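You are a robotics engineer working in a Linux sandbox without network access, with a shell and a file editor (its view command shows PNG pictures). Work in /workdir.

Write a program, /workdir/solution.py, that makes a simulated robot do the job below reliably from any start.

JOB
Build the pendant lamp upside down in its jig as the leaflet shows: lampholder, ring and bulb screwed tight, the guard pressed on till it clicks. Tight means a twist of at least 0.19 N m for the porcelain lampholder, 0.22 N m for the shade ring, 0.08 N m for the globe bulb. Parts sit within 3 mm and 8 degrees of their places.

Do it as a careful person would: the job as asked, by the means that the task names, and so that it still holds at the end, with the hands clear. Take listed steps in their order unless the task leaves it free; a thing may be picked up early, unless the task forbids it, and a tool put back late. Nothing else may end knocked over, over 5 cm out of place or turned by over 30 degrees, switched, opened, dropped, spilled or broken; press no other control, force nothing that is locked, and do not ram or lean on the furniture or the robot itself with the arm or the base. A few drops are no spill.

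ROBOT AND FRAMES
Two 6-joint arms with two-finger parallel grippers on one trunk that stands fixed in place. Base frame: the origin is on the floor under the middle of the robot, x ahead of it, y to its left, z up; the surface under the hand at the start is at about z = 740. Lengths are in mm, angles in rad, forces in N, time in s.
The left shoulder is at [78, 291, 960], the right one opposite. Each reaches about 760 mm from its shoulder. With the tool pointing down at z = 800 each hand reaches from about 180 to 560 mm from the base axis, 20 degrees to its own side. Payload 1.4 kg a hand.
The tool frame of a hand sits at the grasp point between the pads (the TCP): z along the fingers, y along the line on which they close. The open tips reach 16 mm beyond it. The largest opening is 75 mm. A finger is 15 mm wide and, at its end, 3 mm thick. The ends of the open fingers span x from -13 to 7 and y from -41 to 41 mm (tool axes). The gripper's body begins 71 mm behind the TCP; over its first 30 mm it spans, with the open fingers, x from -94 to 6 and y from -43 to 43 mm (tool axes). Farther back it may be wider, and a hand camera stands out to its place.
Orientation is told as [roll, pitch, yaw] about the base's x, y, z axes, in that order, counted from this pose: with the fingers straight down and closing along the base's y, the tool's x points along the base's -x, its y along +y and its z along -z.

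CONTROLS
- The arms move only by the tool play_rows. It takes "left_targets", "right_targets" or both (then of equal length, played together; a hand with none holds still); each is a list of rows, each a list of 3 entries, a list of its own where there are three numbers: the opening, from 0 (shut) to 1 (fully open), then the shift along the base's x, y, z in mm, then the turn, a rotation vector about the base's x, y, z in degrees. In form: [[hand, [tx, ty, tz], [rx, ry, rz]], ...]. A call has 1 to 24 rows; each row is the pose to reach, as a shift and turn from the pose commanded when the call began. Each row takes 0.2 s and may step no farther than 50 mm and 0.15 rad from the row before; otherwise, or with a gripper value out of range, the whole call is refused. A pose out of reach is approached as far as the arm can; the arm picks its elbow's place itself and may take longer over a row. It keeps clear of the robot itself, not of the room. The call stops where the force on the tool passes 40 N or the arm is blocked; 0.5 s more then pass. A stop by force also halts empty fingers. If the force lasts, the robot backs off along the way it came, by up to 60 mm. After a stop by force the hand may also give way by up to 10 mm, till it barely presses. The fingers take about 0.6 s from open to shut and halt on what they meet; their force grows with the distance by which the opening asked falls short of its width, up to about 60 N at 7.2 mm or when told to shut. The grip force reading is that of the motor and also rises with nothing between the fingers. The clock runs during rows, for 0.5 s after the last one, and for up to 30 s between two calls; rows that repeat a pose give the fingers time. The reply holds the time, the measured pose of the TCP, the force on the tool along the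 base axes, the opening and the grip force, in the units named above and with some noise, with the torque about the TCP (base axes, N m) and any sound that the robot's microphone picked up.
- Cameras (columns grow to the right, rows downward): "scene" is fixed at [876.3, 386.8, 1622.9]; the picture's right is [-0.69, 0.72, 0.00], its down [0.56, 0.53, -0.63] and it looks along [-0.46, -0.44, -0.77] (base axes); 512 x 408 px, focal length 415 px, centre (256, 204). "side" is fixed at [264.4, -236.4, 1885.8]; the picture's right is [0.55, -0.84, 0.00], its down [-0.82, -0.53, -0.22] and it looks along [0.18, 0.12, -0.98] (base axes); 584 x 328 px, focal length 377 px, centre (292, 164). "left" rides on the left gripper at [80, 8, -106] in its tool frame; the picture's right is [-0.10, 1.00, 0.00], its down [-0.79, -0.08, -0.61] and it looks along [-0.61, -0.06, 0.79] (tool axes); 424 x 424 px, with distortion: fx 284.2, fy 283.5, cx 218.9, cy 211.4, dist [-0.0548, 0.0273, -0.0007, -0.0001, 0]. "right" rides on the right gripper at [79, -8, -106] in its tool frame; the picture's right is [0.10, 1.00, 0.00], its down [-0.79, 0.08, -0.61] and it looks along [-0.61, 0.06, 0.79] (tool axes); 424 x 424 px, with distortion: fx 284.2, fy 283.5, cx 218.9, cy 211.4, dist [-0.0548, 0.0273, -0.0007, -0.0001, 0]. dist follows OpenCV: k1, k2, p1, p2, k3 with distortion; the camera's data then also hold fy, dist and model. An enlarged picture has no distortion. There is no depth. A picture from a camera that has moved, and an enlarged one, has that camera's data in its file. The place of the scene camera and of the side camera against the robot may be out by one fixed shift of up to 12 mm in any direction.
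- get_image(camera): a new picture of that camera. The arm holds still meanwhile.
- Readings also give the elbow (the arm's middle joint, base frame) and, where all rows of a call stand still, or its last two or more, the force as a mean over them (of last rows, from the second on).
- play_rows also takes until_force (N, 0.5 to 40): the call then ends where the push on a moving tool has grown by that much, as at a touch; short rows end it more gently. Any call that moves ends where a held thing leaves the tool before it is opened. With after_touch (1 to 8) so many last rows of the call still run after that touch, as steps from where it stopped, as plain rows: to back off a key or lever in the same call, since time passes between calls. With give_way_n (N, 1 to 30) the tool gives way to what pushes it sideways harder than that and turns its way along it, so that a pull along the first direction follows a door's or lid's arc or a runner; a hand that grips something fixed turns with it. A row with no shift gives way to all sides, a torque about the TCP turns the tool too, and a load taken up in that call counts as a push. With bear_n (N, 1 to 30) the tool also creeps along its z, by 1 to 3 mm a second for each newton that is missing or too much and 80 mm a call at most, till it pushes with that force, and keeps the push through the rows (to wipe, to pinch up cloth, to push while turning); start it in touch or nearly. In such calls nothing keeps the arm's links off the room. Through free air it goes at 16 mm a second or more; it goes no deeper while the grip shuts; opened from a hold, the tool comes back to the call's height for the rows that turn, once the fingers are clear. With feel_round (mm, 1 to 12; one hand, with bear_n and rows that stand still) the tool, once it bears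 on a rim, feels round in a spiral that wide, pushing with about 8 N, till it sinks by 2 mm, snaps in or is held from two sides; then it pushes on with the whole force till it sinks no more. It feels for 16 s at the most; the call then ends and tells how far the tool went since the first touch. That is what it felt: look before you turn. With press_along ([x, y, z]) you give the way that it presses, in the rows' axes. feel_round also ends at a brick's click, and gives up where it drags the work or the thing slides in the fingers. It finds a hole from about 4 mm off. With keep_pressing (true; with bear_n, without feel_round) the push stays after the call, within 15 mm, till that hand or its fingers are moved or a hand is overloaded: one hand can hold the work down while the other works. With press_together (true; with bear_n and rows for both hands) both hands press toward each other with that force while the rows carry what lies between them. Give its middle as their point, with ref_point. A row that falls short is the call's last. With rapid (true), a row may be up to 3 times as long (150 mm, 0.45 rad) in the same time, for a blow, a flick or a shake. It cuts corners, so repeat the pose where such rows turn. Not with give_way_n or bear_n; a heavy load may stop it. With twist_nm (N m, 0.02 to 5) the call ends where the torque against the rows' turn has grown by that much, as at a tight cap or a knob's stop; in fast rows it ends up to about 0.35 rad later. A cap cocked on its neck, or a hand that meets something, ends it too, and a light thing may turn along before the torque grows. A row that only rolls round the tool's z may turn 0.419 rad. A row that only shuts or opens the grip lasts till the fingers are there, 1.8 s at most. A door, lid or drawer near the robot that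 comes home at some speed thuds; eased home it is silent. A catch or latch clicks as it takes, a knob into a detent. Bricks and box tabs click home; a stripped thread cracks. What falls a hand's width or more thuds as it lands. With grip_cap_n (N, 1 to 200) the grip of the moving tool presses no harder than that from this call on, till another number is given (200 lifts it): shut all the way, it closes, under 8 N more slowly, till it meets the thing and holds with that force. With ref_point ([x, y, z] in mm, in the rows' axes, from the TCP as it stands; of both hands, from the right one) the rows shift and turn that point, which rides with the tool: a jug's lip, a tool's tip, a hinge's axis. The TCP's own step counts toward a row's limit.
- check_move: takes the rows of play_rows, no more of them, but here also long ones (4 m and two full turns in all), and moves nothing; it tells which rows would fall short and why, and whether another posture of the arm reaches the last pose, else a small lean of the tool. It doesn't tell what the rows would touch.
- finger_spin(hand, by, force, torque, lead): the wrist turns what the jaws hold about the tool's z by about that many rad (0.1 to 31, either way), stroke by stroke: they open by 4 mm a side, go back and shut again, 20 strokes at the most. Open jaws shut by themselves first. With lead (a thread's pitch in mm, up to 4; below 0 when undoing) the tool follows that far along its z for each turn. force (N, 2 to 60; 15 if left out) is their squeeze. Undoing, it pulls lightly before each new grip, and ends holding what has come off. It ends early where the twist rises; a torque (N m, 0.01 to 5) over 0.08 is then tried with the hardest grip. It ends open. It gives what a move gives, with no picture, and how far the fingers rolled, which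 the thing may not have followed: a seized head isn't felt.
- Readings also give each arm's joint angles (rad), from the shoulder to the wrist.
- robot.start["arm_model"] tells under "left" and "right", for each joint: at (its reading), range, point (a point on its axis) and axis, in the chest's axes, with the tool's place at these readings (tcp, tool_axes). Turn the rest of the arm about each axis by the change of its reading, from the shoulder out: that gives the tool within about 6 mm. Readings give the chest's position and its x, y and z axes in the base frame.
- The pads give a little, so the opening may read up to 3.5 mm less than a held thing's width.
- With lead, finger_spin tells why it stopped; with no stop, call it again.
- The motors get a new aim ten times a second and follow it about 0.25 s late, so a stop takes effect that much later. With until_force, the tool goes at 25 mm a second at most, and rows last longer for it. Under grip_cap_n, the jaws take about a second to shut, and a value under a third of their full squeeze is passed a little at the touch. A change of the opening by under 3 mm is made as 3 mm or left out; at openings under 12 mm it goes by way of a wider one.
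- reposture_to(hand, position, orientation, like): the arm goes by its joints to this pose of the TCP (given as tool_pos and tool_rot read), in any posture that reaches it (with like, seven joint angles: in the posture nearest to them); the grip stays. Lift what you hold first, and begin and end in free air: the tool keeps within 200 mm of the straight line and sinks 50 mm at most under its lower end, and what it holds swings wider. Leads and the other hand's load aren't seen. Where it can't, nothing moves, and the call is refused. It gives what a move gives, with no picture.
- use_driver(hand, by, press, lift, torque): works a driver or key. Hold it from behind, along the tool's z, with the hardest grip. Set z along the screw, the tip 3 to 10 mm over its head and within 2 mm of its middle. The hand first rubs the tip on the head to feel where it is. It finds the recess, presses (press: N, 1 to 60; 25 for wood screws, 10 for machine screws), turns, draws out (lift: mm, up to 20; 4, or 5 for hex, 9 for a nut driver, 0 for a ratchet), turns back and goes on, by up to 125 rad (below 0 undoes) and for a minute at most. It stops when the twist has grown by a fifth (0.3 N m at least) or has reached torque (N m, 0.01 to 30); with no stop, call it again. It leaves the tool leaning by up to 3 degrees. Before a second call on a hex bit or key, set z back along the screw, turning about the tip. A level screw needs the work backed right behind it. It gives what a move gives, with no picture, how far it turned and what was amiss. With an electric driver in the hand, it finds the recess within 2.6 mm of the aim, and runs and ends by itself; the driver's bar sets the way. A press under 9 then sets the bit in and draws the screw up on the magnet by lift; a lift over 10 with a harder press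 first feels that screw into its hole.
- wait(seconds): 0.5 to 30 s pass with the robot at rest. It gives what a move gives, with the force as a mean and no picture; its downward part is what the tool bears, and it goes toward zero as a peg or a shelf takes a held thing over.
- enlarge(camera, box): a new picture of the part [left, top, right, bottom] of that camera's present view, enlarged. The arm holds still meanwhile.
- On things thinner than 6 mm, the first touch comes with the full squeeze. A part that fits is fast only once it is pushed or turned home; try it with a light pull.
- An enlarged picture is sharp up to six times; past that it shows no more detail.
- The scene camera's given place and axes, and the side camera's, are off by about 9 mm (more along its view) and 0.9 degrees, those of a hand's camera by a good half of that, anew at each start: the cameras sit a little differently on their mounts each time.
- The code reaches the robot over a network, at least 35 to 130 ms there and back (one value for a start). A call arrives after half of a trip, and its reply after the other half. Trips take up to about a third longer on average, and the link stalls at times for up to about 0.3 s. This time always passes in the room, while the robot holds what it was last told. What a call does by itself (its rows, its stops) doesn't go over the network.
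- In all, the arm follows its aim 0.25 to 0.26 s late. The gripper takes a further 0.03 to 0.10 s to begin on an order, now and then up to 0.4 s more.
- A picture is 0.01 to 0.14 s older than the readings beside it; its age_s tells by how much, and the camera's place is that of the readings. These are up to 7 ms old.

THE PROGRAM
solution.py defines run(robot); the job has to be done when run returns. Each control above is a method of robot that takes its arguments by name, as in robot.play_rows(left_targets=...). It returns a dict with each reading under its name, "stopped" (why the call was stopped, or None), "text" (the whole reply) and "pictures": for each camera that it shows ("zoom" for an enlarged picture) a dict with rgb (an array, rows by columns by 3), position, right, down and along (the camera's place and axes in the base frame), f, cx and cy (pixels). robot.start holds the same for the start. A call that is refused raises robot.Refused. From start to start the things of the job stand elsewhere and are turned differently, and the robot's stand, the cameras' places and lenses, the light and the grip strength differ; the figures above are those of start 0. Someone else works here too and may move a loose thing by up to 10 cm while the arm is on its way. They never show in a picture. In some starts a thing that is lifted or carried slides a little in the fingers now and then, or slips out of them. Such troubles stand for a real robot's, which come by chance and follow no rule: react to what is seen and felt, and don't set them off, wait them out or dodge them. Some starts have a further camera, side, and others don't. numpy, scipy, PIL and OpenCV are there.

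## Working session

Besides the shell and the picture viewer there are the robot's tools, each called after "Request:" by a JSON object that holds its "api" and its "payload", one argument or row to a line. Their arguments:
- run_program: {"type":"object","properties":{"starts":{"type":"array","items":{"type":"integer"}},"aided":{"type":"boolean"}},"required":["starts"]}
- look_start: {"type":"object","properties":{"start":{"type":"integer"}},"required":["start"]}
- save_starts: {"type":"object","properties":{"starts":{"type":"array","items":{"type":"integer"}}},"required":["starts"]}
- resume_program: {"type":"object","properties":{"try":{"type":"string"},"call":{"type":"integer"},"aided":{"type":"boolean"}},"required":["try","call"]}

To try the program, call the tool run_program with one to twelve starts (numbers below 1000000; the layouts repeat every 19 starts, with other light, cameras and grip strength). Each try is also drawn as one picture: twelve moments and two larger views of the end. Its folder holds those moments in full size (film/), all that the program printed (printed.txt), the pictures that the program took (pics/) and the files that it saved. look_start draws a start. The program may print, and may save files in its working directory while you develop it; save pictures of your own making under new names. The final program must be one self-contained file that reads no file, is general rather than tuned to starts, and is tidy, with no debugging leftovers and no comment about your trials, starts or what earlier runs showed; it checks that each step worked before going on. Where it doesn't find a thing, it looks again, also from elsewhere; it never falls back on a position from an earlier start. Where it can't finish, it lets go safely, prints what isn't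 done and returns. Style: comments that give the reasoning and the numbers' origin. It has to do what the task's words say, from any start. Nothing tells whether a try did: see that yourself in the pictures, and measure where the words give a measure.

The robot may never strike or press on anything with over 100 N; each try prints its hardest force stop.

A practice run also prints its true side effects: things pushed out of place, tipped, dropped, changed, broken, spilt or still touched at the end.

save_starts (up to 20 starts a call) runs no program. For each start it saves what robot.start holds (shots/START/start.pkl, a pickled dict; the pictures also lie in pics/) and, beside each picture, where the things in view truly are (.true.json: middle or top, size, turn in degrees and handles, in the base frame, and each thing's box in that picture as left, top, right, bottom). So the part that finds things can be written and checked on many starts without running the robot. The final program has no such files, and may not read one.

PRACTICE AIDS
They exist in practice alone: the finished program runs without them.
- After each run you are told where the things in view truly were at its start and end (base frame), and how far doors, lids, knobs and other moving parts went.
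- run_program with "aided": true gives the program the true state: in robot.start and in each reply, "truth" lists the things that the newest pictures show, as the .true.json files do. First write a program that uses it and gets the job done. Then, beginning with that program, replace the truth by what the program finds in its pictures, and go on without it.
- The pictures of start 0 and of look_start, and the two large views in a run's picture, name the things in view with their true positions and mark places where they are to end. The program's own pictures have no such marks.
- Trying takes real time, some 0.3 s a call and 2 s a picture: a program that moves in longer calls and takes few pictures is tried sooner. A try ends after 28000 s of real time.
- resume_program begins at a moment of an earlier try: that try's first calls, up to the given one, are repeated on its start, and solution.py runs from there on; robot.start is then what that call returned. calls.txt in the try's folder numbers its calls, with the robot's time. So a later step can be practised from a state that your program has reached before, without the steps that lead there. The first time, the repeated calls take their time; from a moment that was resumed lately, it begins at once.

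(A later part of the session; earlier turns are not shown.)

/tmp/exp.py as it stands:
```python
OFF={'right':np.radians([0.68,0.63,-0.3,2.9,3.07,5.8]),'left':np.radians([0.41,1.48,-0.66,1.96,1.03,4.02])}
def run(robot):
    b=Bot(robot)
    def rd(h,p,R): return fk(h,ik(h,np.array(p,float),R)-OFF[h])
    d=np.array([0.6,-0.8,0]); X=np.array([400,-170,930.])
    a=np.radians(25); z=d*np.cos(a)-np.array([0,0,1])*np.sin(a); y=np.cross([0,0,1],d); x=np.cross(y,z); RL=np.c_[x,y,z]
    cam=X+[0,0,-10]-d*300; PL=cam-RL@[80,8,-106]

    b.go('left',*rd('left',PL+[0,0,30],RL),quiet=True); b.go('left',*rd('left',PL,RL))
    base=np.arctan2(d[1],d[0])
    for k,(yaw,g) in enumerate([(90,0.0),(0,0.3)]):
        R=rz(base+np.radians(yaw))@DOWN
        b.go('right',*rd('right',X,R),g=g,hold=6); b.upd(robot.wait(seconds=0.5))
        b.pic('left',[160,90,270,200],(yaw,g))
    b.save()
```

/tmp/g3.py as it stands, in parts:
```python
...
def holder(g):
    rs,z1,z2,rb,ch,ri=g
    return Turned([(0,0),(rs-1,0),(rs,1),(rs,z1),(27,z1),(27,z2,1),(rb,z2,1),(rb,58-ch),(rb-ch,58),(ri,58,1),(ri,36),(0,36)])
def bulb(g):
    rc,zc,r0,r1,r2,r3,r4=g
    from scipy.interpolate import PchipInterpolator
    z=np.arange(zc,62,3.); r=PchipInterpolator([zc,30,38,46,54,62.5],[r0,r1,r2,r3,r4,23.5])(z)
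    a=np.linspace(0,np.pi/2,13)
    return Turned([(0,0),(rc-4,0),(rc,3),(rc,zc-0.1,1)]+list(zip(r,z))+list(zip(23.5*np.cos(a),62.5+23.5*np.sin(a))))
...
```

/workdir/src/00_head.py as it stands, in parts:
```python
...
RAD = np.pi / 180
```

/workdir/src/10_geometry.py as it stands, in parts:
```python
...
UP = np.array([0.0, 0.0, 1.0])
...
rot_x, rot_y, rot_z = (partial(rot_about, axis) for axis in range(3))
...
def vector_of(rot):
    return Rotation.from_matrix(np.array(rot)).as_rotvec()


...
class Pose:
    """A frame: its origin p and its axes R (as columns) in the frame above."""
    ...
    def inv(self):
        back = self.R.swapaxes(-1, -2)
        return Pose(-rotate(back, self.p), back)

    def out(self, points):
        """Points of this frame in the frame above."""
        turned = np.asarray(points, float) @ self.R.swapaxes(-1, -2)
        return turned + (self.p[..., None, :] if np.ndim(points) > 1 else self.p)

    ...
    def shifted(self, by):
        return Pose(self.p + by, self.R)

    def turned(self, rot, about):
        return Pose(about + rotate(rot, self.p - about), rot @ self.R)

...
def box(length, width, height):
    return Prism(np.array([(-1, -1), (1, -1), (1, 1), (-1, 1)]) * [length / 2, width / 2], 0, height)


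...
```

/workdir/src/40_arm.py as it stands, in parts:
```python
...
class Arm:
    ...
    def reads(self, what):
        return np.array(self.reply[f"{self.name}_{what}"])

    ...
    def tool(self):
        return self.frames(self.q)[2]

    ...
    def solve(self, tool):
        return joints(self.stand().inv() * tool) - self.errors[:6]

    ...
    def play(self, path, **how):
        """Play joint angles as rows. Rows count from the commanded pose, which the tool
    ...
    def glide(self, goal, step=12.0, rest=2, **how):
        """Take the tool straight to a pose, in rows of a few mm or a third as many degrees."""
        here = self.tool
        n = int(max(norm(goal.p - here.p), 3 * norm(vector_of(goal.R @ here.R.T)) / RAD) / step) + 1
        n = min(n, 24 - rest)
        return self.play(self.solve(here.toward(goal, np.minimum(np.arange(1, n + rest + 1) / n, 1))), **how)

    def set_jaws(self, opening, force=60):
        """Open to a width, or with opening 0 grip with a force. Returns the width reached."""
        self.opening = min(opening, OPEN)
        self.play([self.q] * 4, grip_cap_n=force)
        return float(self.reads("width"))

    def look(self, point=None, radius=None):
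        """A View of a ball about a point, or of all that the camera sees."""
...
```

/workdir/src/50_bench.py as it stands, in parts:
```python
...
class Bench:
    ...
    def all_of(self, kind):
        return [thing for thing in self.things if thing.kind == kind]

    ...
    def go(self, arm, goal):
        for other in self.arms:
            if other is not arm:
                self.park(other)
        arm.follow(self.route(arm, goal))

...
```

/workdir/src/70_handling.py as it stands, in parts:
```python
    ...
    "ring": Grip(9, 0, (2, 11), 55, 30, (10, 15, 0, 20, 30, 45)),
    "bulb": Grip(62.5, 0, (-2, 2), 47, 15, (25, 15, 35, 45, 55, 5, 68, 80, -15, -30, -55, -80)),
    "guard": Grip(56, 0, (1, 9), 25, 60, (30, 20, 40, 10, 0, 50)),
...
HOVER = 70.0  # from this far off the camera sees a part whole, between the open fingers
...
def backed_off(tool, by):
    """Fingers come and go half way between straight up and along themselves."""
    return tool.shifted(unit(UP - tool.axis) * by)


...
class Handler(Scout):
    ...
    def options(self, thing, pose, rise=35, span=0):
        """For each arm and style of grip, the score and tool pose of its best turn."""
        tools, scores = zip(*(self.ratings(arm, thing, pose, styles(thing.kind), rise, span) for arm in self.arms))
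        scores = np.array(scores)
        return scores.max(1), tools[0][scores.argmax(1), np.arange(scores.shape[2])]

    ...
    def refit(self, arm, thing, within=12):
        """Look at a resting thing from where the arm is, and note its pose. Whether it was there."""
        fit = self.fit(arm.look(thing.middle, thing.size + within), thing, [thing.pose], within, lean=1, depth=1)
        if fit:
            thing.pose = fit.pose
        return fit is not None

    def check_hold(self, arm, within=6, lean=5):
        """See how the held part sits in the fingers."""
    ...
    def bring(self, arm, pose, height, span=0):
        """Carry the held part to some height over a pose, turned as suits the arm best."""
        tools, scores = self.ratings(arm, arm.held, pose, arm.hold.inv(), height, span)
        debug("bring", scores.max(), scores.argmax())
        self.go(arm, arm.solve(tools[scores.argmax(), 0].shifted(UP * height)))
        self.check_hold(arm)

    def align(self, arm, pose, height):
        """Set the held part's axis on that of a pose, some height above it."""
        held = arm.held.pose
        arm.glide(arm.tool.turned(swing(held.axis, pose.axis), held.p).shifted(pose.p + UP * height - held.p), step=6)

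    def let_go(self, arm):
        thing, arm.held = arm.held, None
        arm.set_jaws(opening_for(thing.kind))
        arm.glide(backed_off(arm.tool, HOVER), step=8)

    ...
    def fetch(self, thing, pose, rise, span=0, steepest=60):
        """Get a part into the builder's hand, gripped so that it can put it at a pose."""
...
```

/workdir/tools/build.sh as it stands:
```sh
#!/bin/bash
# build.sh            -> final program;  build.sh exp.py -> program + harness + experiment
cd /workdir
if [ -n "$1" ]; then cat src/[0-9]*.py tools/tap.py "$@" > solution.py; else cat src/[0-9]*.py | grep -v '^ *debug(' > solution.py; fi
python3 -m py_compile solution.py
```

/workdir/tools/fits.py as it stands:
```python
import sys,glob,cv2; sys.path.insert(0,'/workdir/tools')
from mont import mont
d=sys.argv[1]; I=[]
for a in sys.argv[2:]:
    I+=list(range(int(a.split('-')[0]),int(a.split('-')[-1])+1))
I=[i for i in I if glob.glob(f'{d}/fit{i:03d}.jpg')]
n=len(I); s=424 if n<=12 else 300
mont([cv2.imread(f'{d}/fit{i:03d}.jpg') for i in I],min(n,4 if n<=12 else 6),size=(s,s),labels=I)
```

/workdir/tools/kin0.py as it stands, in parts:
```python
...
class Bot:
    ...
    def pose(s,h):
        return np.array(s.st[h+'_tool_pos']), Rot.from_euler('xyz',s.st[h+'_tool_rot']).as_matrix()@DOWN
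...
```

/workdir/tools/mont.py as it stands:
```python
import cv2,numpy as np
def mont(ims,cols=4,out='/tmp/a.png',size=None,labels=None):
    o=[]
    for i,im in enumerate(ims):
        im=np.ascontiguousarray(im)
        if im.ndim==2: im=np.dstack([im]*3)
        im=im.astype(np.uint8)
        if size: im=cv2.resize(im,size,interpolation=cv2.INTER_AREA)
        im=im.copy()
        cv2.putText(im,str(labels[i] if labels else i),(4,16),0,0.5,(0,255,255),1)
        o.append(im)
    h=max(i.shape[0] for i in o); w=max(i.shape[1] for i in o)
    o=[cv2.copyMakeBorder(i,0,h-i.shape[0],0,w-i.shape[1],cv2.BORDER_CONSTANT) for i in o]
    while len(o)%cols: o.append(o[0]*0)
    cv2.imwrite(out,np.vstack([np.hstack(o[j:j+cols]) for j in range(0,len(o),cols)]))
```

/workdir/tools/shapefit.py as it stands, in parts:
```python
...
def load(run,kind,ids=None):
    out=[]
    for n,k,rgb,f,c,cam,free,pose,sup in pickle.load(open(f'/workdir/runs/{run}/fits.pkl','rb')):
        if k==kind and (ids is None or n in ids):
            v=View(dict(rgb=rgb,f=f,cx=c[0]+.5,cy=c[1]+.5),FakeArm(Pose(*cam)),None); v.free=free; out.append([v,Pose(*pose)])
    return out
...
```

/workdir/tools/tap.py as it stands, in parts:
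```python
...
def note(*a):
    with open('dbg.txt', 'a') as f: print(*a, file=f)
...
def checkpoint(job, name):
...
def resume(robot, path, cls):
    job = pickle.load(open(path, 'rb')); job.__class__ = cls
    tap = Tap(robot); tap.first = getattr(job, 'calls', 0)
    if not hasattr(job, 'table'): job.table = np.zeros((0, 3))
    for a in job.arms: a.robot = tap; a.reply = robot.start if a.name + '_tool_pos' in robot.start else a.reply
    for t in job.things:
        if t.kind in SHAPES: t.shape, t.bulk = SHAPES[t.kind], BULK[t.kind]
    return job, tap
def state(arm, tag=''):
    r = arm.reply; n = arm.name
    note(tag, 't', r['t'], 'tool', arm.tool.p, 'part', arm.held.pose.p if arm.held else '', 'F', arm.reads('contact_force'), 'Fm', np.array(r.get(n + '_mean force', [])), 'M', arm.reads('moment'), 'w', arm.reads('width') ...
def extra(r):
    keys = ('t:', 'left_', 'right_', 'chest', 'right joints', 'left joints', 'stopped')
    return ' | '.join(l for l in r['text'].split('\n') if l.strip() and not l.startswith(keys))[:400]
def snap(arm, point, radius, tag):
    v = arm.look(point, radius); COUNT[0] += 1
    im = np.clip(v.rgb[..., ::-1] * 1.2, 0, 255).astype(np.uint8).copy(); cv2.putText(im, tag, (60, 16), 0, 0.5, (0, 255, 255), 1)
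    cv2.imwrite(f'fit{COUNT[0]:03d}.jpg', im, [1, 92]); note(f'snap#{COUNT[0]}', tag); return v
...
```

View /tmp/a.png

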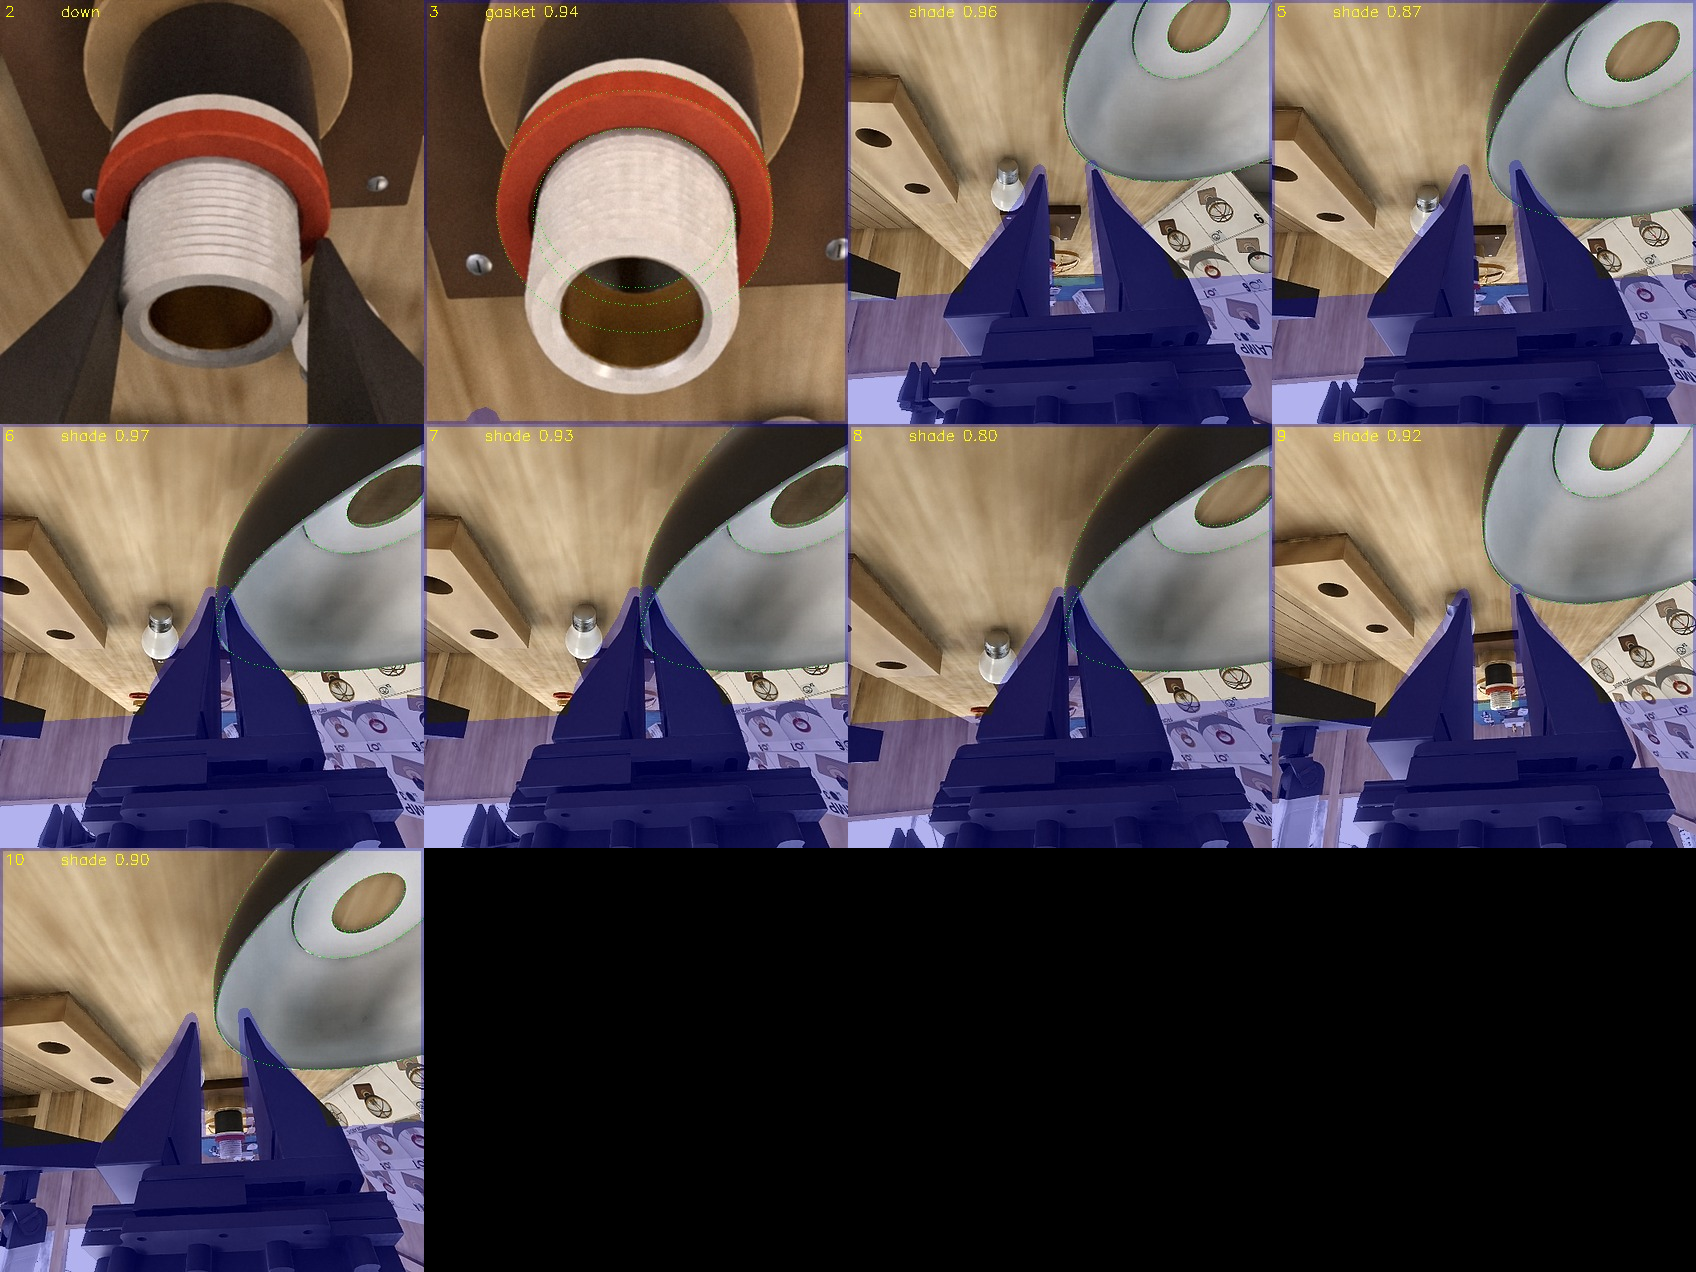

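```bash
cd /workdir && sed -i "s#^d=sys.argv\[1\]; I=\[\]#d=sorted(glob.glob('/workdir/runs/%s*'%sys.argv[1].split('/')[-1]))[0]; I=[]#" tools/fits.py && python3 tools/fits.py 025 1-4
```

```text
(no output)
```

View /tmp/a.png

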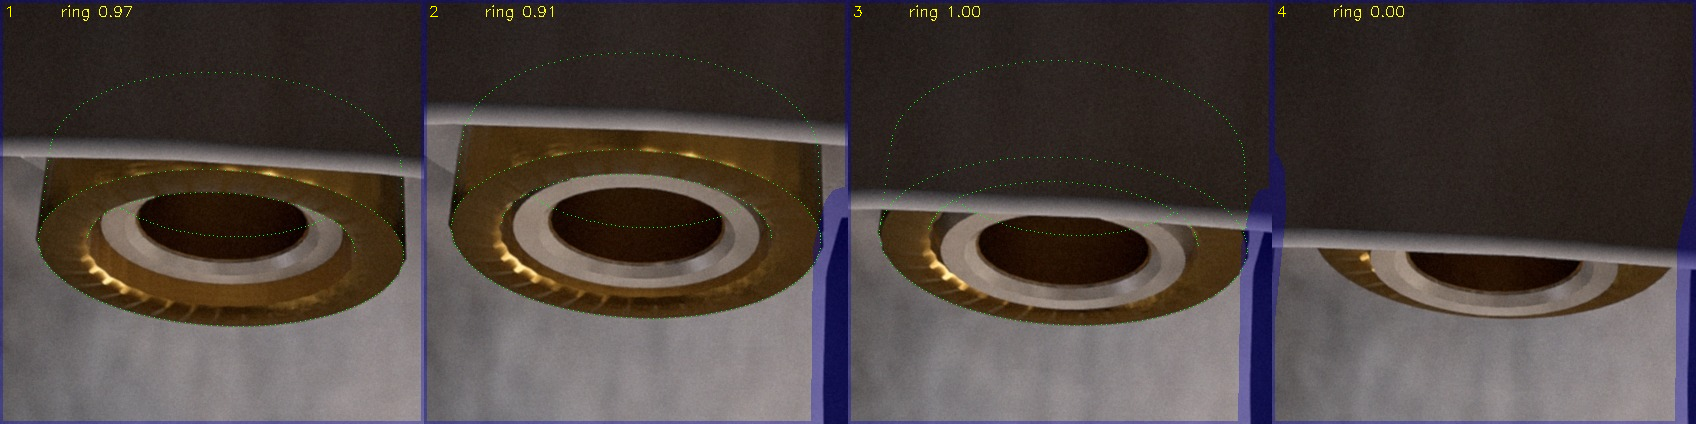

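```bash
cd /workdir
cat > exp/e10.py <<'EOF'
@guarded
def run(robot, box):
    job, tap = resume(robot, '/workdir/runs/025_start19/state_ring_turned.pkl', Handler); box.append(tap); tap.first = 493
    np.set_printoptions(precision=2)
    arm = job.builder; ring = job.all_of('ring')[0]; arm.held = None
    axis = np.array([506.5, -221.7, 846.5]); ring.pose = Pose(axis)
    start = arm.tool
    for stroke, steps in enumerate(([30, 30, 30, 10, 10, 10], [5] * 12)):
        arm.set_jaws(0, 60); arm.held, arm.hold = ring, arm.tool.inv() * ring.pose; R0 = arm.tool.R
        state(arm, 'grip')
        for step in steps:
            arm.play(arm.solve(arm.tool.turned(rot_z(-np.minimum(np.arange(1, 9) / 6, 1) * step * RAD), axis)))
            note(f'{vector_of(arm.tool.R @ R0.T)[2] / RAD:.1f}d', arm.reads("moment"), arm.reads('contact_force'), ring.pose.p - axis, arm.reads('width'), extra(arm.reply))
            if norm((ring.pose.p - axis)[:2]) > 6: break
        arm.held = None; ring.pose = Pose(axis); arm.set_jaws(68)
        if stroke == 0:
            arm.play(arm.solve(arm.tool.turned(rot_z(np.linspace(0, 120, 19)[1:] * RAD), axis)))
            arm.glide(start.shifted(-UP * 1.5)); arm.glide(start.shifted(-UP * 1.5))
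    arm.glide(backed_off(arm.tool, HOVER), step=8); job.refit(arm, ring)
    checkpoint(job, 'ring_done')
EOF
tools/build.sh exp/e10.py
```

```text
(no output)
```

Request:
{"api": "resume_program", "payload": {
  "try": "025_start19",
  "call": 493
}}

```text
start 19: the program ran to its end; ended at 1016 s after 27 calls; force stops 0; side effects: none; picture: runs/026_start19/film.png
truly, at the start (base frame, mm): socket cup middle [639.0, -94.0, 770.0], turned 78.0 degrees; shade gasket middle [409.0, -232.0, 744.0], turned 119.0 degrees; dome shade middle [618.0, 181.0, 777.0], turned 174.0 degrees; shade gasket middle [363.0, -524.0, 744.0], turned -69.0 degrees; porcelain lampholder middle [445.0, 287.0, 769.0], turned 33.0 degrees; shade ring middle [354.0, -641.0, 747.0], turned -98.0 degrees; globe bulb middle [464.0, -32.0, 759.0], turned 37.0 degrees; wire guard middle [533.0, -555.0, 771.0], turned -175.0 degrees; parts block middle [355.0, 30.0, 755.0], turned -90.0 degrees
truly, at the end (base frame, mm): socket cup middle [510.0, -220.0, 792.0], turned 24.0 degrees; dome shade middle [510.0, -221.0, 873.0], turned 163.0 degrees; shade gasket middle [510.0, -220.0, 842.0], turned -82.0 degrees; porcelain lampholder middle [510.0, -220.0, 835.0], turned 21.0 degrees; shade ring middle [510.0, -220.0, 853.0], turned -76.0 degrees; globe bulb middle [464.0, -32.0, 759.0], turned 37.0 degrees; wire guard middle [533.0, -555.0, 771.0], turned -175.0 degrees; parts block middle [355.0, 30.0, 755.0], turned -90.0 degrees; lamp leaflet middle [831.0, -209.0, 873.0], turned -94.0 degrees; oak floor sample middle [350.0, 820.0, 748.0], turned -98.0 degrees
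```

```bash
cd /workdir && cat runs/026_start19/dbg.txt
```

```text
grip t 961.8 tool [ 504.87 -226.87  865.88] part [ 506.5 -221.7  846.5] F [-0.5  0.6  0.3] Fm [-1.76  0.35 -0.05] M [-0.01 -0.05  0.04] w 53.8 60.1 stop None 
-29.6d [-0.03 -0.07  0.02] [ 4.1 -0.1  0.2] [ 1.2   0.56 -0.07] 53.8 
-59.2d [-0.09  0.05  0.09] [3.1 0.4 0.6] [ 1.61 -1.07 -0.4 ] 53.8 
-89.5d [-0.13  0.    0.09] [-0.5 -0.1  0.1] [ 1.41 -2.05 -0.41] 53.8 
-99.4d [-0.05 -0.01  0.07] [-2.7 -1.9  0.1] [ 1.03 -2.05 -0.35] 53.5 
-109.4d [-0.01 -0.02  0.12] [-1.6 -2.   1.1] [ 0.42 -2.71 -0.41] 54.3 
-119.5d [-0.09 -0.06  0.13] [-3.4 -1.4 -0.6] [-0.12 -2.1  -0.64] 54.3 
grip t 984.7 tool [ 504.19 -225.98  863.86] part [ 506.5 -221.7  846.5] F [-1.   0.4  0.8] Fm [-1.47  0.04 -0.27] M [ 0.09 -0.04  0.  ] w 54.3 59.8 stop None 
-4.4d [0.17 0.27 0.23] [ 5.1 -0.7 -0.1] [ 0.03  0.08 -0.21] 54.3 
-8.7d [0.33 0.29 0.4 ] [ 0.6 -2.6  0.3] [ 0.13  0.56 -0.02] 54.3 
-12.4d [0.42 0.58 0.74] [ 7.7 -3.7  0.5] [ 0.25  0.32 -0.3 ] 54.3 
-15.9d [0.35 0.47 1.09] [ 5.5 -2.4  0.3] [ 0.71  0.16 -0.46] 54.6 
-19.9d [0.25 0.64 1.35] [11.8 -2.3  0.2] [ 2.09 -0.36  0.1 ] 54.9 
-25.4d [-0.01  0.11  0.87] [ 7.9 -1.  -0.1] [ 2.94 -0.06 -0.47] 54.9 
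-32.9d [0.1  0.05 0.42] [ 4.6 -0.4  0.2] [5.72 0.44 0.04] 53.5 
-36.7d [0.06 0.07 0.66] [ 6.4  0.  -0.7] [5.52 0.47 0.54] 53.2 
-39.9d [0.11 0.12 0.99] [ 0.9 -0.9 -0.8] [4.37 0.01 0.33] 53.2 
-42.9d [0.14 0.23 1.38] [ 1.4 -2.8 -0.5] [4.1  0.04 0.45] 53.2 
-47.3d [0.28 0.29 1.53] [ 0.7 -3.7 -2.4] [5.38 0.58 0.65] 53.8 
-52.8d [0.09 0.11 1.41] [ 7.2 -2.   0.2] [ 7.6  -0.09  0.88] 53.8 
fit#1 right ring 0.99 216 [ 507.26 -222.32  844.34] [ 0.25  0.11 57.3 ]
CHECKPOINT ring_done after call 520
```

```bash
cd /workdir
cat > exp/e11.py <<'EOF'
def lower(job, arm, pose, heights):
    for h in heights:
        job.align(arm, pose, h); state(arm, f'h{h} {arm.held.pose.p - pose.p}')
@guarded
def run(robot, box):
    job, tap = resume(robot, '/workdir/runs/026_start19/state_ring_done.pkl', Handler); box.append(tap)
    np.set_printoptions(precision=1)
    arm = job.builder; holder = job.all_of('lampholder')[0]; bulb = job.all_of('bulb')[0]
    job.refit(arm, holder)
    top = Pose(holder.pose.out(UP * 58))
    note('bulb', bulb.pose.p, bulb.pose.axis, job.options(bulb, top.shifted(-UP * 15), 50)[0], job.options(bulb, bulb.pose)[0])
    job.fetch(bulb, top.shifted(-UP * 15), 50)
    job.bring(arm, top, 35)
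    job.refit(arm, holder); top = Pose(holder.pose.out(UP * 58))
    lower(job, arm, top, (22, 14)); job.check_hold(arm); checkpoint(job, 'bulb_above'); lower(job, arm, top, (7, 0, -6, -12))
    snap(arm, top.p + UP * 20, 60, 'in')
    job.let_go(arm); snap(arm, top.p + UP * 20, 60, 'free'); job.refit(arm, bulb)
    checkpoint(job, 'bulb_in')
EOF
tools/build.sh exp/e11.py
```

```text
(no output)
```

Request:
{"api": "resume_program", "payload": {
  "try": "026_start19",
  "call": 520
}}

```text
start 19: the program ran to its end; ended at 1016 s after 1 calls; force stops 0; side effects: none; picture: runs/027_start19/film.png
truly, at the start (base frame, mm): socket cup middle [639.0, -94.0, 770.0], turned 78.0 degrees; shade gasket middle [409.0, -232.0, 744.0], turned 119.0 degrees; dome shade middle [618.0, 181.0, 777.0], turned 174.0 degrees; shade gasket middle [363.0, -524.0, 744.0], turned -69.0 degrees; porcelain lampholder middle [445.0, 287.0, 769.0], turned 33.0 degrees; shade ring middle [354.0, -641.0, 747.0], turned -98.0 degrees; globe bulb middle [464.0, -32.0, 759.0], turned 37.0 degrees; wire guard middle [533.0, -555.0, 771.0], turned -175.0 degrees; parts block middle [355.0, 30.0, 755.0], turned -90.0 degrees
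truly, at the end (base frame, mm): socket cup middle [510.0, -220.0, 792.0], turned 24.0 degrees; dome shade middle [510.0, -221.0, 873.0], turned 163.0 degrees; shade gasket middle [510.0, -220.0, 842.0], turned -82.0 degrees; porcelain lampholder middle [510.0, -220.0, 835.0], turned 21.0 degrees; shade ring middle [510.0, -220.0, 853.0], turned -76.0 degrees; globe bulb middle [464.0, -32.0, 759.0], turned 37.0 degrees; wire guard middle [533.0, -555.0, 771.0], turned -175.0 degrees; parts block middle [355.0, 30.0, 755.0], turned -90.0 degrees; lamp leaflet middle [831.0, -209.0, 873.0], turned -94.0 degrees; oak floor sample middle [350.0, 820.0, 748.0], turned -98.0 degrees
EXC
```

```bash
cd /workdir && cat runs/027_start19/dbg.txt; python3 tools/fits.py 027 1-12
```

```text
fit#1 right lampholder 0.94 94 [ 504.4 -223.2  807.6] [-0.1  0.1 57.3]
bulb [464.1   7.9 751.6] [-0.1 -1.   0.2] [[-0.6 -0.6 -0.6 -0.6 -0.6 -0.6  0.8  0.9 -0.6 -0.6 -0.6 -0.6]
 [ 1.   0.5  1.   1.   1.  -0.5  1.   1.   0.2  0.  -0.3 -0.3]] [[-1.6 -1.9 -1.3 -1.  -0.7 -2.3 -0.6 -0.6 -2.1 -1.6 -0.8 -0.4]
 [-0.2 -0.5 -0.1 -0.1 -0.1 -1.1 -0.2 -0.4 -2.  -2.7 -2.1 -2.5]]
Traceback (most recent call last):
  File "solution.py", line 1337, in run
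    try: f(robot, box)
         ~^^^^^^^^^^^^
  File "solution.py", line 1352, in run
    job.fetch(bulb, top.shifted(-UP * 15), 50)
    ~~~~~~~~~^^^^^^^^^^^^^^^^^^^^^^^^^^^^^^^^^
  File "solution.py", line 1258, in fetch
    arm, tool, place = self.next_hop(thing, goal)
                       ~~~~~~~~~~~~~^^^^^^^^^^^^^
  File "solution.py", line 1179, in next_hop
    raise Setback(f"no hand can take the {thing.kind} where it has to go")
<run_path>.Setback: no hand can take the bulb where it has to go
```

View /tmp/a.png

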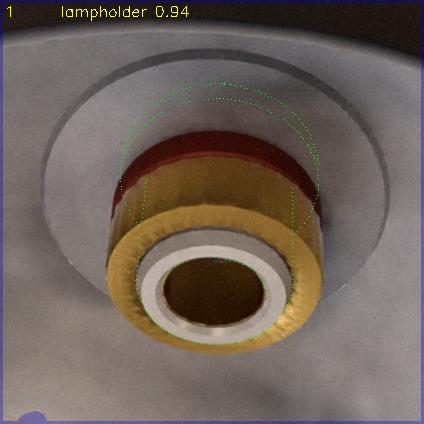

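```bash
cd /workdir && python3 - <<'EOF'
import re
s=open('src/70_handling.py').read()
s=s.replace('''(25, 15, 35, 45, 55, 5, 68, 80, -15, -30, -55, -80))''','''(25, 15, 35, 45, 55, 5, 68, 80, 95, 110, 125, -15, -30, -55, -80, -100, -120))''')
open('src/70_handling.py','w').write(s)
EOF
tools/build.sh exp/e11.py; cat tools/dev.py; python3 -c "
import pickle; L=pickle.load(open('tools/layouts.pkl','rb')); print(type(L)); print(L[0])"
```

```text
import sys,pickle,time,glob
sys.path.insert(0,'/workdir/tools')
from mont import mont
for _f in sorted(glob.glob('/workdir/src/[0-8]*.py')): exec(compile(open(_f).read(),_f,'exec'))
exec(open('/workdir/tools/tap.py').read())
np.set_printoptions(precision=2,suppress=True,linewidth=200)
def draw(view,solid,pose,others=(),im=None,col=(0,255,0),z=1):
    if im is None:
        im=np.clip(view.rgb[...,::-1]*1.25,0,255).astype(np.uint8).copy()
        im[view.free==0]=im[view.free==0]*0.7+np.array([60,0,0])
        im=cv2.resize(im,None,fx=z,fy=z,interpolation=cv2.INTER_CUBIC)
    if solid is None: return im
    P,N=outline(view,solid,pose,others)
    for u in (view.project(P)+0.5)*z-0.5:
        x,y=int(round(u[0])),int(round(u[1]))
        if 0<=x<im.shape[1] and 0<=y<im.shape[0]: im[y:y+2-(z==1),x:x+2-(z==1)]=col
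    return im
class Replay:
    """serves recorded pictures to Arm.look"""
    def __init__(s,path): s.log=pickle.load(open(path,'rb')); s.start=s.log[0][2]
    def enlarge(s,**kw): return s.cur
def logged_views(path,errors=None):
    r=Replay(path); arms={n:Arm(r,n) for n in('left','right')}; V=[]
    for n in arms:
        if errors: arms[n].errors=errors[n]
    for name,kw,rep in r.log[1:]:
        if name=='enlarge' and kw['camera'] in arms: r.cur=rep; V.append(arms[kw['camera']].look())
        else:
            for a in arms.values():
                if a.name+'_tool_pos' in rep: a.reply=rep
    return arms,V

class Rerun:
    """plays a Tap log back in order"""
    Refused=RuntimeError
    def __init__(s,path): s.log=pickle.load(open(path,'rb')); s.start=s.log[0][2]; s.i=0
    def __getattr__(s,name):
        if name.startswith('_'): raise AttributeError(name)
        def call(**kw):
            s.i+=1
            if s.i>=len(s.log): raise StopIteration
            n,k,r=s.log[s.i]; assert n==name,(s.i,n,name); return r
        return call
<class 'dict'>
[{'name': 'socket cup', 'centre': [639.0, -94.0, 770.0], 'size': [54.0, 54.0, 60.0], 'yaw': 78.0, 'tilt': 0, 'foot_top_z': [740.0, 800.0]}, {'name': 'shade gasket', 'centre': [409.0, -232.0, 744.0], 'size': [56.0, 56.0, 8.0], 'yaw': 119.0, 'tilt': 0, 'foot_top_z': [740.0, 748.0], 'box': [-1, 169, 11, 196]}, {'name': 'dome shade', 'centre': [618.0, 181.0, 777.0], 'size': [200.0, 200.0, 75.0], 'yaw': 174.0, 'tilt': 0, 'foot_top_z': [740.0, 815.0], 'box': [201, 222, 308, 310]}, {'name': 'shade gasket', 'centre': [363.0, -524.0, 744.0], 'size': [56.0, 56.0, 8.0], 'yaw': -69.0, 'tilt': 0, 'foot_top_z': [740.0, 748.0]}, {'name': 'porcelain lampholder', 'centre': [445.0, 287.0, 769.0], 'size': [54.0, 54.0, 58.0], 'yaw':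 33.0, 'tilt': 0, 'foot_top_z': [740.0, 798.0], 'box': [302, 150, 343, 192]}, {'name': 'shade ring', 'centre': [354.0, -641.0, 747.0], 'size': [56.0, 56.0, 15.0], 'yaw': -98.0, 'tilt': 0, 'foot_top_z': [740.0, 755.0]}, {'name': 'globe bulb', 'centre': [464.0, -32.0, 759.0], 'size': [47.0, 47.0, 86.0], 'yaw': 37.0, 'tilt': 80, 'foot_top_z': [724.0, 794.0], 'box': [90, 188, 147, 216]}, {'name': 'wire guard', 'centre': [533.0, -555.0, 771.0], 'size': [211.0, 211.0, 63.0], 'yaw': -175.0, 'tilt': 0, 'foot_top_z': [740.0, 803.0]}, {'name': 'parts block', 'centre': [355.0, 30.0, 755.0], 'size': [190.0, 72.0, 30.0], 'yaw': -90.0, 'tilt': 0, 'foot_top_z': [740.0, 770.0], 'box': [54, 91, 209, 166]}]
```

Request:
{"api": "resume_program", "payload": {
  "try": "026_start19",
  "call": 520
}}

```text
start 19: the program ran to its end; ended at 1107 s after 48 calls; force stops 0; side effects: none; picture: runs/028_start19/film.png
truly, at the start (base frame, mm): socket cup middle [639.0, -94.0, 770.0], turned 78.0 degrees; shade gasket middle [409.0, -232.0, 744.0], turned 119.0 degrees; dome shade middle [618.0, 181.0, 777.0], turned 174.0 degrees; shade gasket middle [363.0, -524.0, 744.0], turned -69.0 degrees; porcelain lampholder middle [445.0, 287.0, 769.0], turned 33.0 degrees; shade ring middle [354.0, -641.0, 747.0], turned -98.0 degrees; globe bulb middle [464.0, -32.0, 759.0], turned 37.0 degrees; wire guard middle [533.0, -555.0, 771.0], turned -175.0 degrees; parts block middle [355.0, 30.0, 755.0], turned -90.0 degrees
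truly, at the end (base frame, mm): socket cup middle [510.0, -220.0, 792.0], turned 24.0 degrees; dome shade middle [510.0, -221.0, 873.0], turned 163.0 degrees; porcelain lampholder middle [510.0, -220.0, 835.0], turned 21.0 degrees; shade ring middle [510.0, -220.0, 853.0], turned -76.0 degrees; globe bulb middle [505.0, -222.0, 890.0], turned -111.0 degrees; wire guard middle [533.0, -555.0, 771.0], turned -175.0 degrees; lamp leaflet middle [831.0, -209.0, 873.0], turned -94.0 degrees; parts block middle [355.0, 30.0, 755.0], turned -90.0 degrees; oak floor sample middle [350.0, 820.0, 748.0], turned -98.0 degrees
```

```bash
cd /workdir && cat runs/028_start19/dbg.txt; python3 tools/fits.py 028 2-16
```

```text
fit#1 right lampholder 0.96 99 [ 504.3 -223.1  807.7] [ 0.  -0.1 57.3]
bulb [464.1   7.9 751.6] [-0.1 -1.   0.2] [[-0.6 -0.6 -0.6 -0.6 -0.6 -0.6  0.8  0.9 -0.  -0.  -0.6 -0.6 -0.6 -0.6 -0.6 -0.8 -0.6]
 [ 1.   0.5  1.   1.   1.  -0.5  1.   1.  -0.4 -2.  -3.2  0.2  0.  -0.3 -0.3 -2.  -2.8]] [[-1.6 -1.9 -1.3 -1.  -0.7 -2.3 -0.6 -0.6 -2.6  1.   1.  -2.1 -1.6 -0.8 -0.4 -0.2 -0.2]
 [-0.2 -0.5 -0.1 -0.1 -0.1 -1.1 -0.2 -0.4 -0.7 -1.  -1.5 -2.  -2.7 -2.1 -2.5 -0.6 -1.1]]
hop bulb left 110 3.6276271551732555 (array([486. , 186.3, 753. ]), array([-0. , -1. ,  0.2]))
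fit#2 left bulb 0.94 186 [465.3   7.1 751.2] [ -5.  -56.2   9.9]
fit#3 left bulb 0.84 216 [464.5   5.9 751.5] [ -5.3 -56.2  10. ]
grip bulb 45.1 15.0 [ 0.8 -1.  -0.4]
fit#4 left bulb 0.78 174 [464.5   8.1 781.5] [ -4.1 -55.9  11.9]
hold bulb [-0.3  0.9  0.8] [-1.4 -0.9  1.2] [-2.1  1.  57.2]
bring 1.0 0
fit#5 left bulb 0.83 173 [486.7 187.2 790.6] [  0.2 -56.3  10.8]
hold bulb [-0.6  1.   0.3] [-0.3  0.9  0.8] [-0.8 -0.1 57.3]
set down [-0.4 -1.8 -1.8] [ 2.5 -0.2  2.9]
hop bulb right -30 2.3463771551732555 None
fit#6 right bulb 1.0 143 [488.  186.2 751.6] [ -1.9 -56.4  10. ]
fit#7 right bulb 0.98 146 [486.2 188.7 752.1] [ -1.8 -56.4  10.2]
grip bulb 45.1 14.4 [-0.1  0.3 -2.2]
fit#8 right bulb 0.79 101 [486.8 188.9 786. ] [ -2.7 -56.3  10.2]
hold bulb [-4.5 -0.6  0.3] [-3.5 -0.1  0.3] [ 0.1 -1.1 57.3]
bring 0.34413537336056127 8
fit#9 right bulb 1.0 105 [ 507.2 -223.5  903.7] [ 0.3  1.1 57.3]
hold bulb [-2.2  0.8 -0. ] [-4.5 -0.6  0.3] [ 0.7 -0.3 57.3]
fit#10 right lampholder 0 0
h22 [-1.6  0.5 21.1] t 1094.2 tool [ 503.1 -220.3  950.3] part [ 502.8 -222.6  886.8] F [ 3.6 -1.3  0.3] Fm [ 6.1 -0.4  0.5] M [-0.1  0.1 -0. ] w 45.1 15.1 stop None 
h14 [ 0.3  0.9 14.7] t 1095.6 tool [ 503.9 -220.7  944. ] part [ 504.6 -222.3  880.4] F [2.7 0.5 0.6] Fm [ 3.2 -0.1  0.6] M [-0.1  0.  -0. ] w 45.1 15.1 stop None 
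fit#11 right bulb 0.99 98 [ 504.3 -222.3  880.2] [ 0.2 -0.5 57.3]
hold bulb [-2.4  0.9  0.1] [-2.2  0.8 -0. ] [-0.1 -0.4 57.3]
CHECKPOINT bulb_above after call 559
h7 [0.5 0.6 7.8] t 1097.3 tool [ 504.  -220.9  937.3] part [ 504.9 -222.6  873.5] F [-1.3  0.2  0. ] Fm [-0.8  0.4  0.4] M [-0. -0. -0.] w 45.1 15.0 stop None 
h0 [ 0.1 -0.5  0.5] t 1098.7 tool [ 503.5 -221.4  930. ] part [ 504.4 -223.7  866.3] F [-0.7  0.1  0.7] Fm [-0.1  0.4  0.6] M [ 0. -0.  0.] w 45.1 14.9 stop None 
h-6 [-0.1  0.3 -5.8] t 1100.1 tool [ 503.8 -220.4  923.7] part [ 504.3 -222.8  859.9] F [-0.5 -0.9  0.7] Fm [ 0.8 -0.4  1. ] M [0. 0. 0.] w 45.1 15.1 stop None 
h-12 [ -0.7   1.2 -10.5] t 1101.5 tool [ 503.6 -220.5  919. ] part [ 503.6 -222.   855.2] F [-3.8  0.9  1.2] Fm [-5.4  0.5  1.7] M [-0.   0.  -0.1] w 45.1 14.3 stop None 
snap#12 in
snap#13 free
fit#14 right bulb 0.33 141 [ 499.2 -226.   855.5] [ 0.5 -0.6 57.3]
CHECKPOINT bulb_in after call 568
```

View /tmp/a.png

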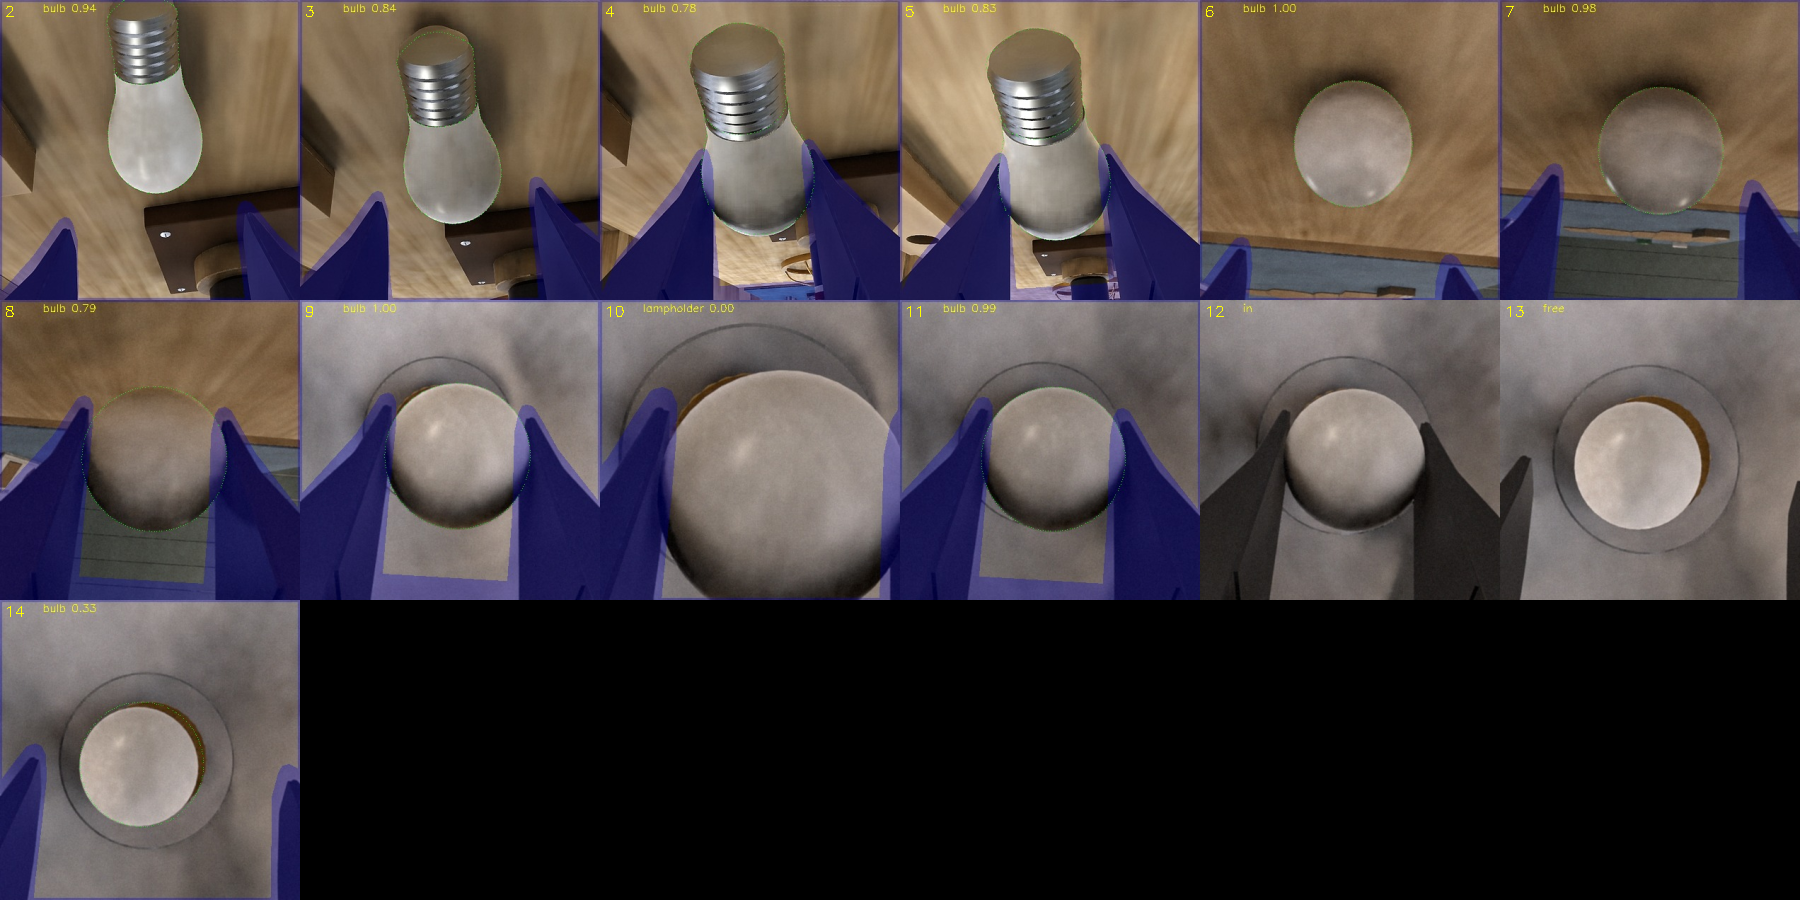

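```bash
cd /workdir
cat > exp/e12.py <<'EOF'
@guarded
def run(robot, box):
    job, tap = resume(robot, '/workdir/runs/028_start19/state_bulb_in.pkl', Handler); box.append(tap)
    np.set_printoptions(precision=1)
    arm = job.builder; holder = job.all_of('lampholder')[0]; bulb = job.all_of('bulb')[0]
    axis = np.array([505.3, -222.7, 848.5]); bulb.pose = Pose(axis)
    for span in (120, 150, 180): note(span, job.options(bulb, bulb.pose, 5, span)[0][job.arms.index(arm)])
    goal, tools = job.options(bulb, bulb.pose, 5, 120); start = tools[1, 0]; span = 120
    job.go(arm, arm.solve(backed_off(start, HOVER))); arm.glide(backed_off(start, 20))
    sunk = 0
    for s in range(12):
        tool = start.shifted(-UP * sunk)
        arm.glide(tool)
        fit = job.fit(arm.look(bulb.middle, 62), bulb, [Pose(axis - UP * sunk)], 10, lean=6, depth=3)
        arm.set_jaws(0, 20); R0 = arm.tool.R; p0 = arm.tool.p
        line = f'{s} w{arm.reads("width")} M0 {arm.reads("moment")[2]:.2f} |'
        for k in range(4):
            arm.play(arm.solve(tool.turned(rot_z(-(k + np.minimum(np.arange(1, 9) / 6, 1)) * 30 * RAD), axis)))
            line += f' {vector_of(arm.tool.R @ R0.T)[2] / RAD:.0f}d {arm.reads("moment")[2]:.2f} {arm.tool.p - tool.p} {extra(arm.reply)};'
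            if arm.reads("moment")[2] > 0.2: break
        note(line)
        if arm.reads("moment")[2] > 0.2: break
        arm.set_jaws(62)
        if fit: sunk = axis[2] - fit.pose.p[2]
        arm.play(arm.solve(tool.turned(rot_z(-np.linspace(span, 0, 19)[1:] * RAD), axis)))
    checkpoint(job, 'bulb_turned')
EOF
tools/build.sh exp/e12.py
```

```text
(no output)
```

Request:
{"api": "resume_program", "payload": {
  "try": "028_start19",
  "call": 568
}}

```text
start 19: the program ran to its end; ended at 1235 s after 61 calls; force stops 0; side effects: lamp bulb is still touched; picture: runs/029_start19/film.png
truly, at the start (base frame, mm): socket cup middle [639.0, -94.0, 770.0], turned 78.0 degrees; shade gasket middle [409.0, -232.0, 744.0], turned 119.0 degrees; dome shade middle [618.0, 181.0, 777.0], turned 174.0 degrees; shade gasket middle [363.0, -524.0, 744.0], turned -69.0 degrees; porcelain lampholder middle [445.0, 287.0, 769.0], turned 33.0 degrees; shade ring middle [354.0, -641.0, 747.0], turned -98.0 degrees; globe bulb middle [464.0, -32.0, 759.0], turned 37.0 degrees; wire guard middle [533.0, -555.0, 771.0], turned -175.0 degrees; parts block middle [355.0, 30.0, 755.0], turned -90.0 degrees
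truly, at the end (base frame, mm): socket cup middle [510.0, -220.0, 792.0], turned 24.0 degrees; dome shade middle [510.0, -221.0, 873.0], turned 163.0 degrees; shade gasket middle [510.0, -220.0, 842.0], turned -82.0 degrees; porcelain lampholder middle [510.0, -220.0, 835.0], turned 21.0 degrees; shade ring middle [510.0, -220.0, 854.0], turned -76.0 degrees; globe bulb middle [510.0, -220.0, 883.0], turned -100.0 degrees; wire guard middle [533.0, -555.0, 771.0], turned -175.0 degrees; lamp leaflet middle [831.0, -209.0, 873.0], turned -94.0 degrees; parts block middle [355.0, 30.0, 755.0], turned -90.0 degrees; oak floor sample middle [350.0, 820.0, 748.0], turned -98.0 degrees
```

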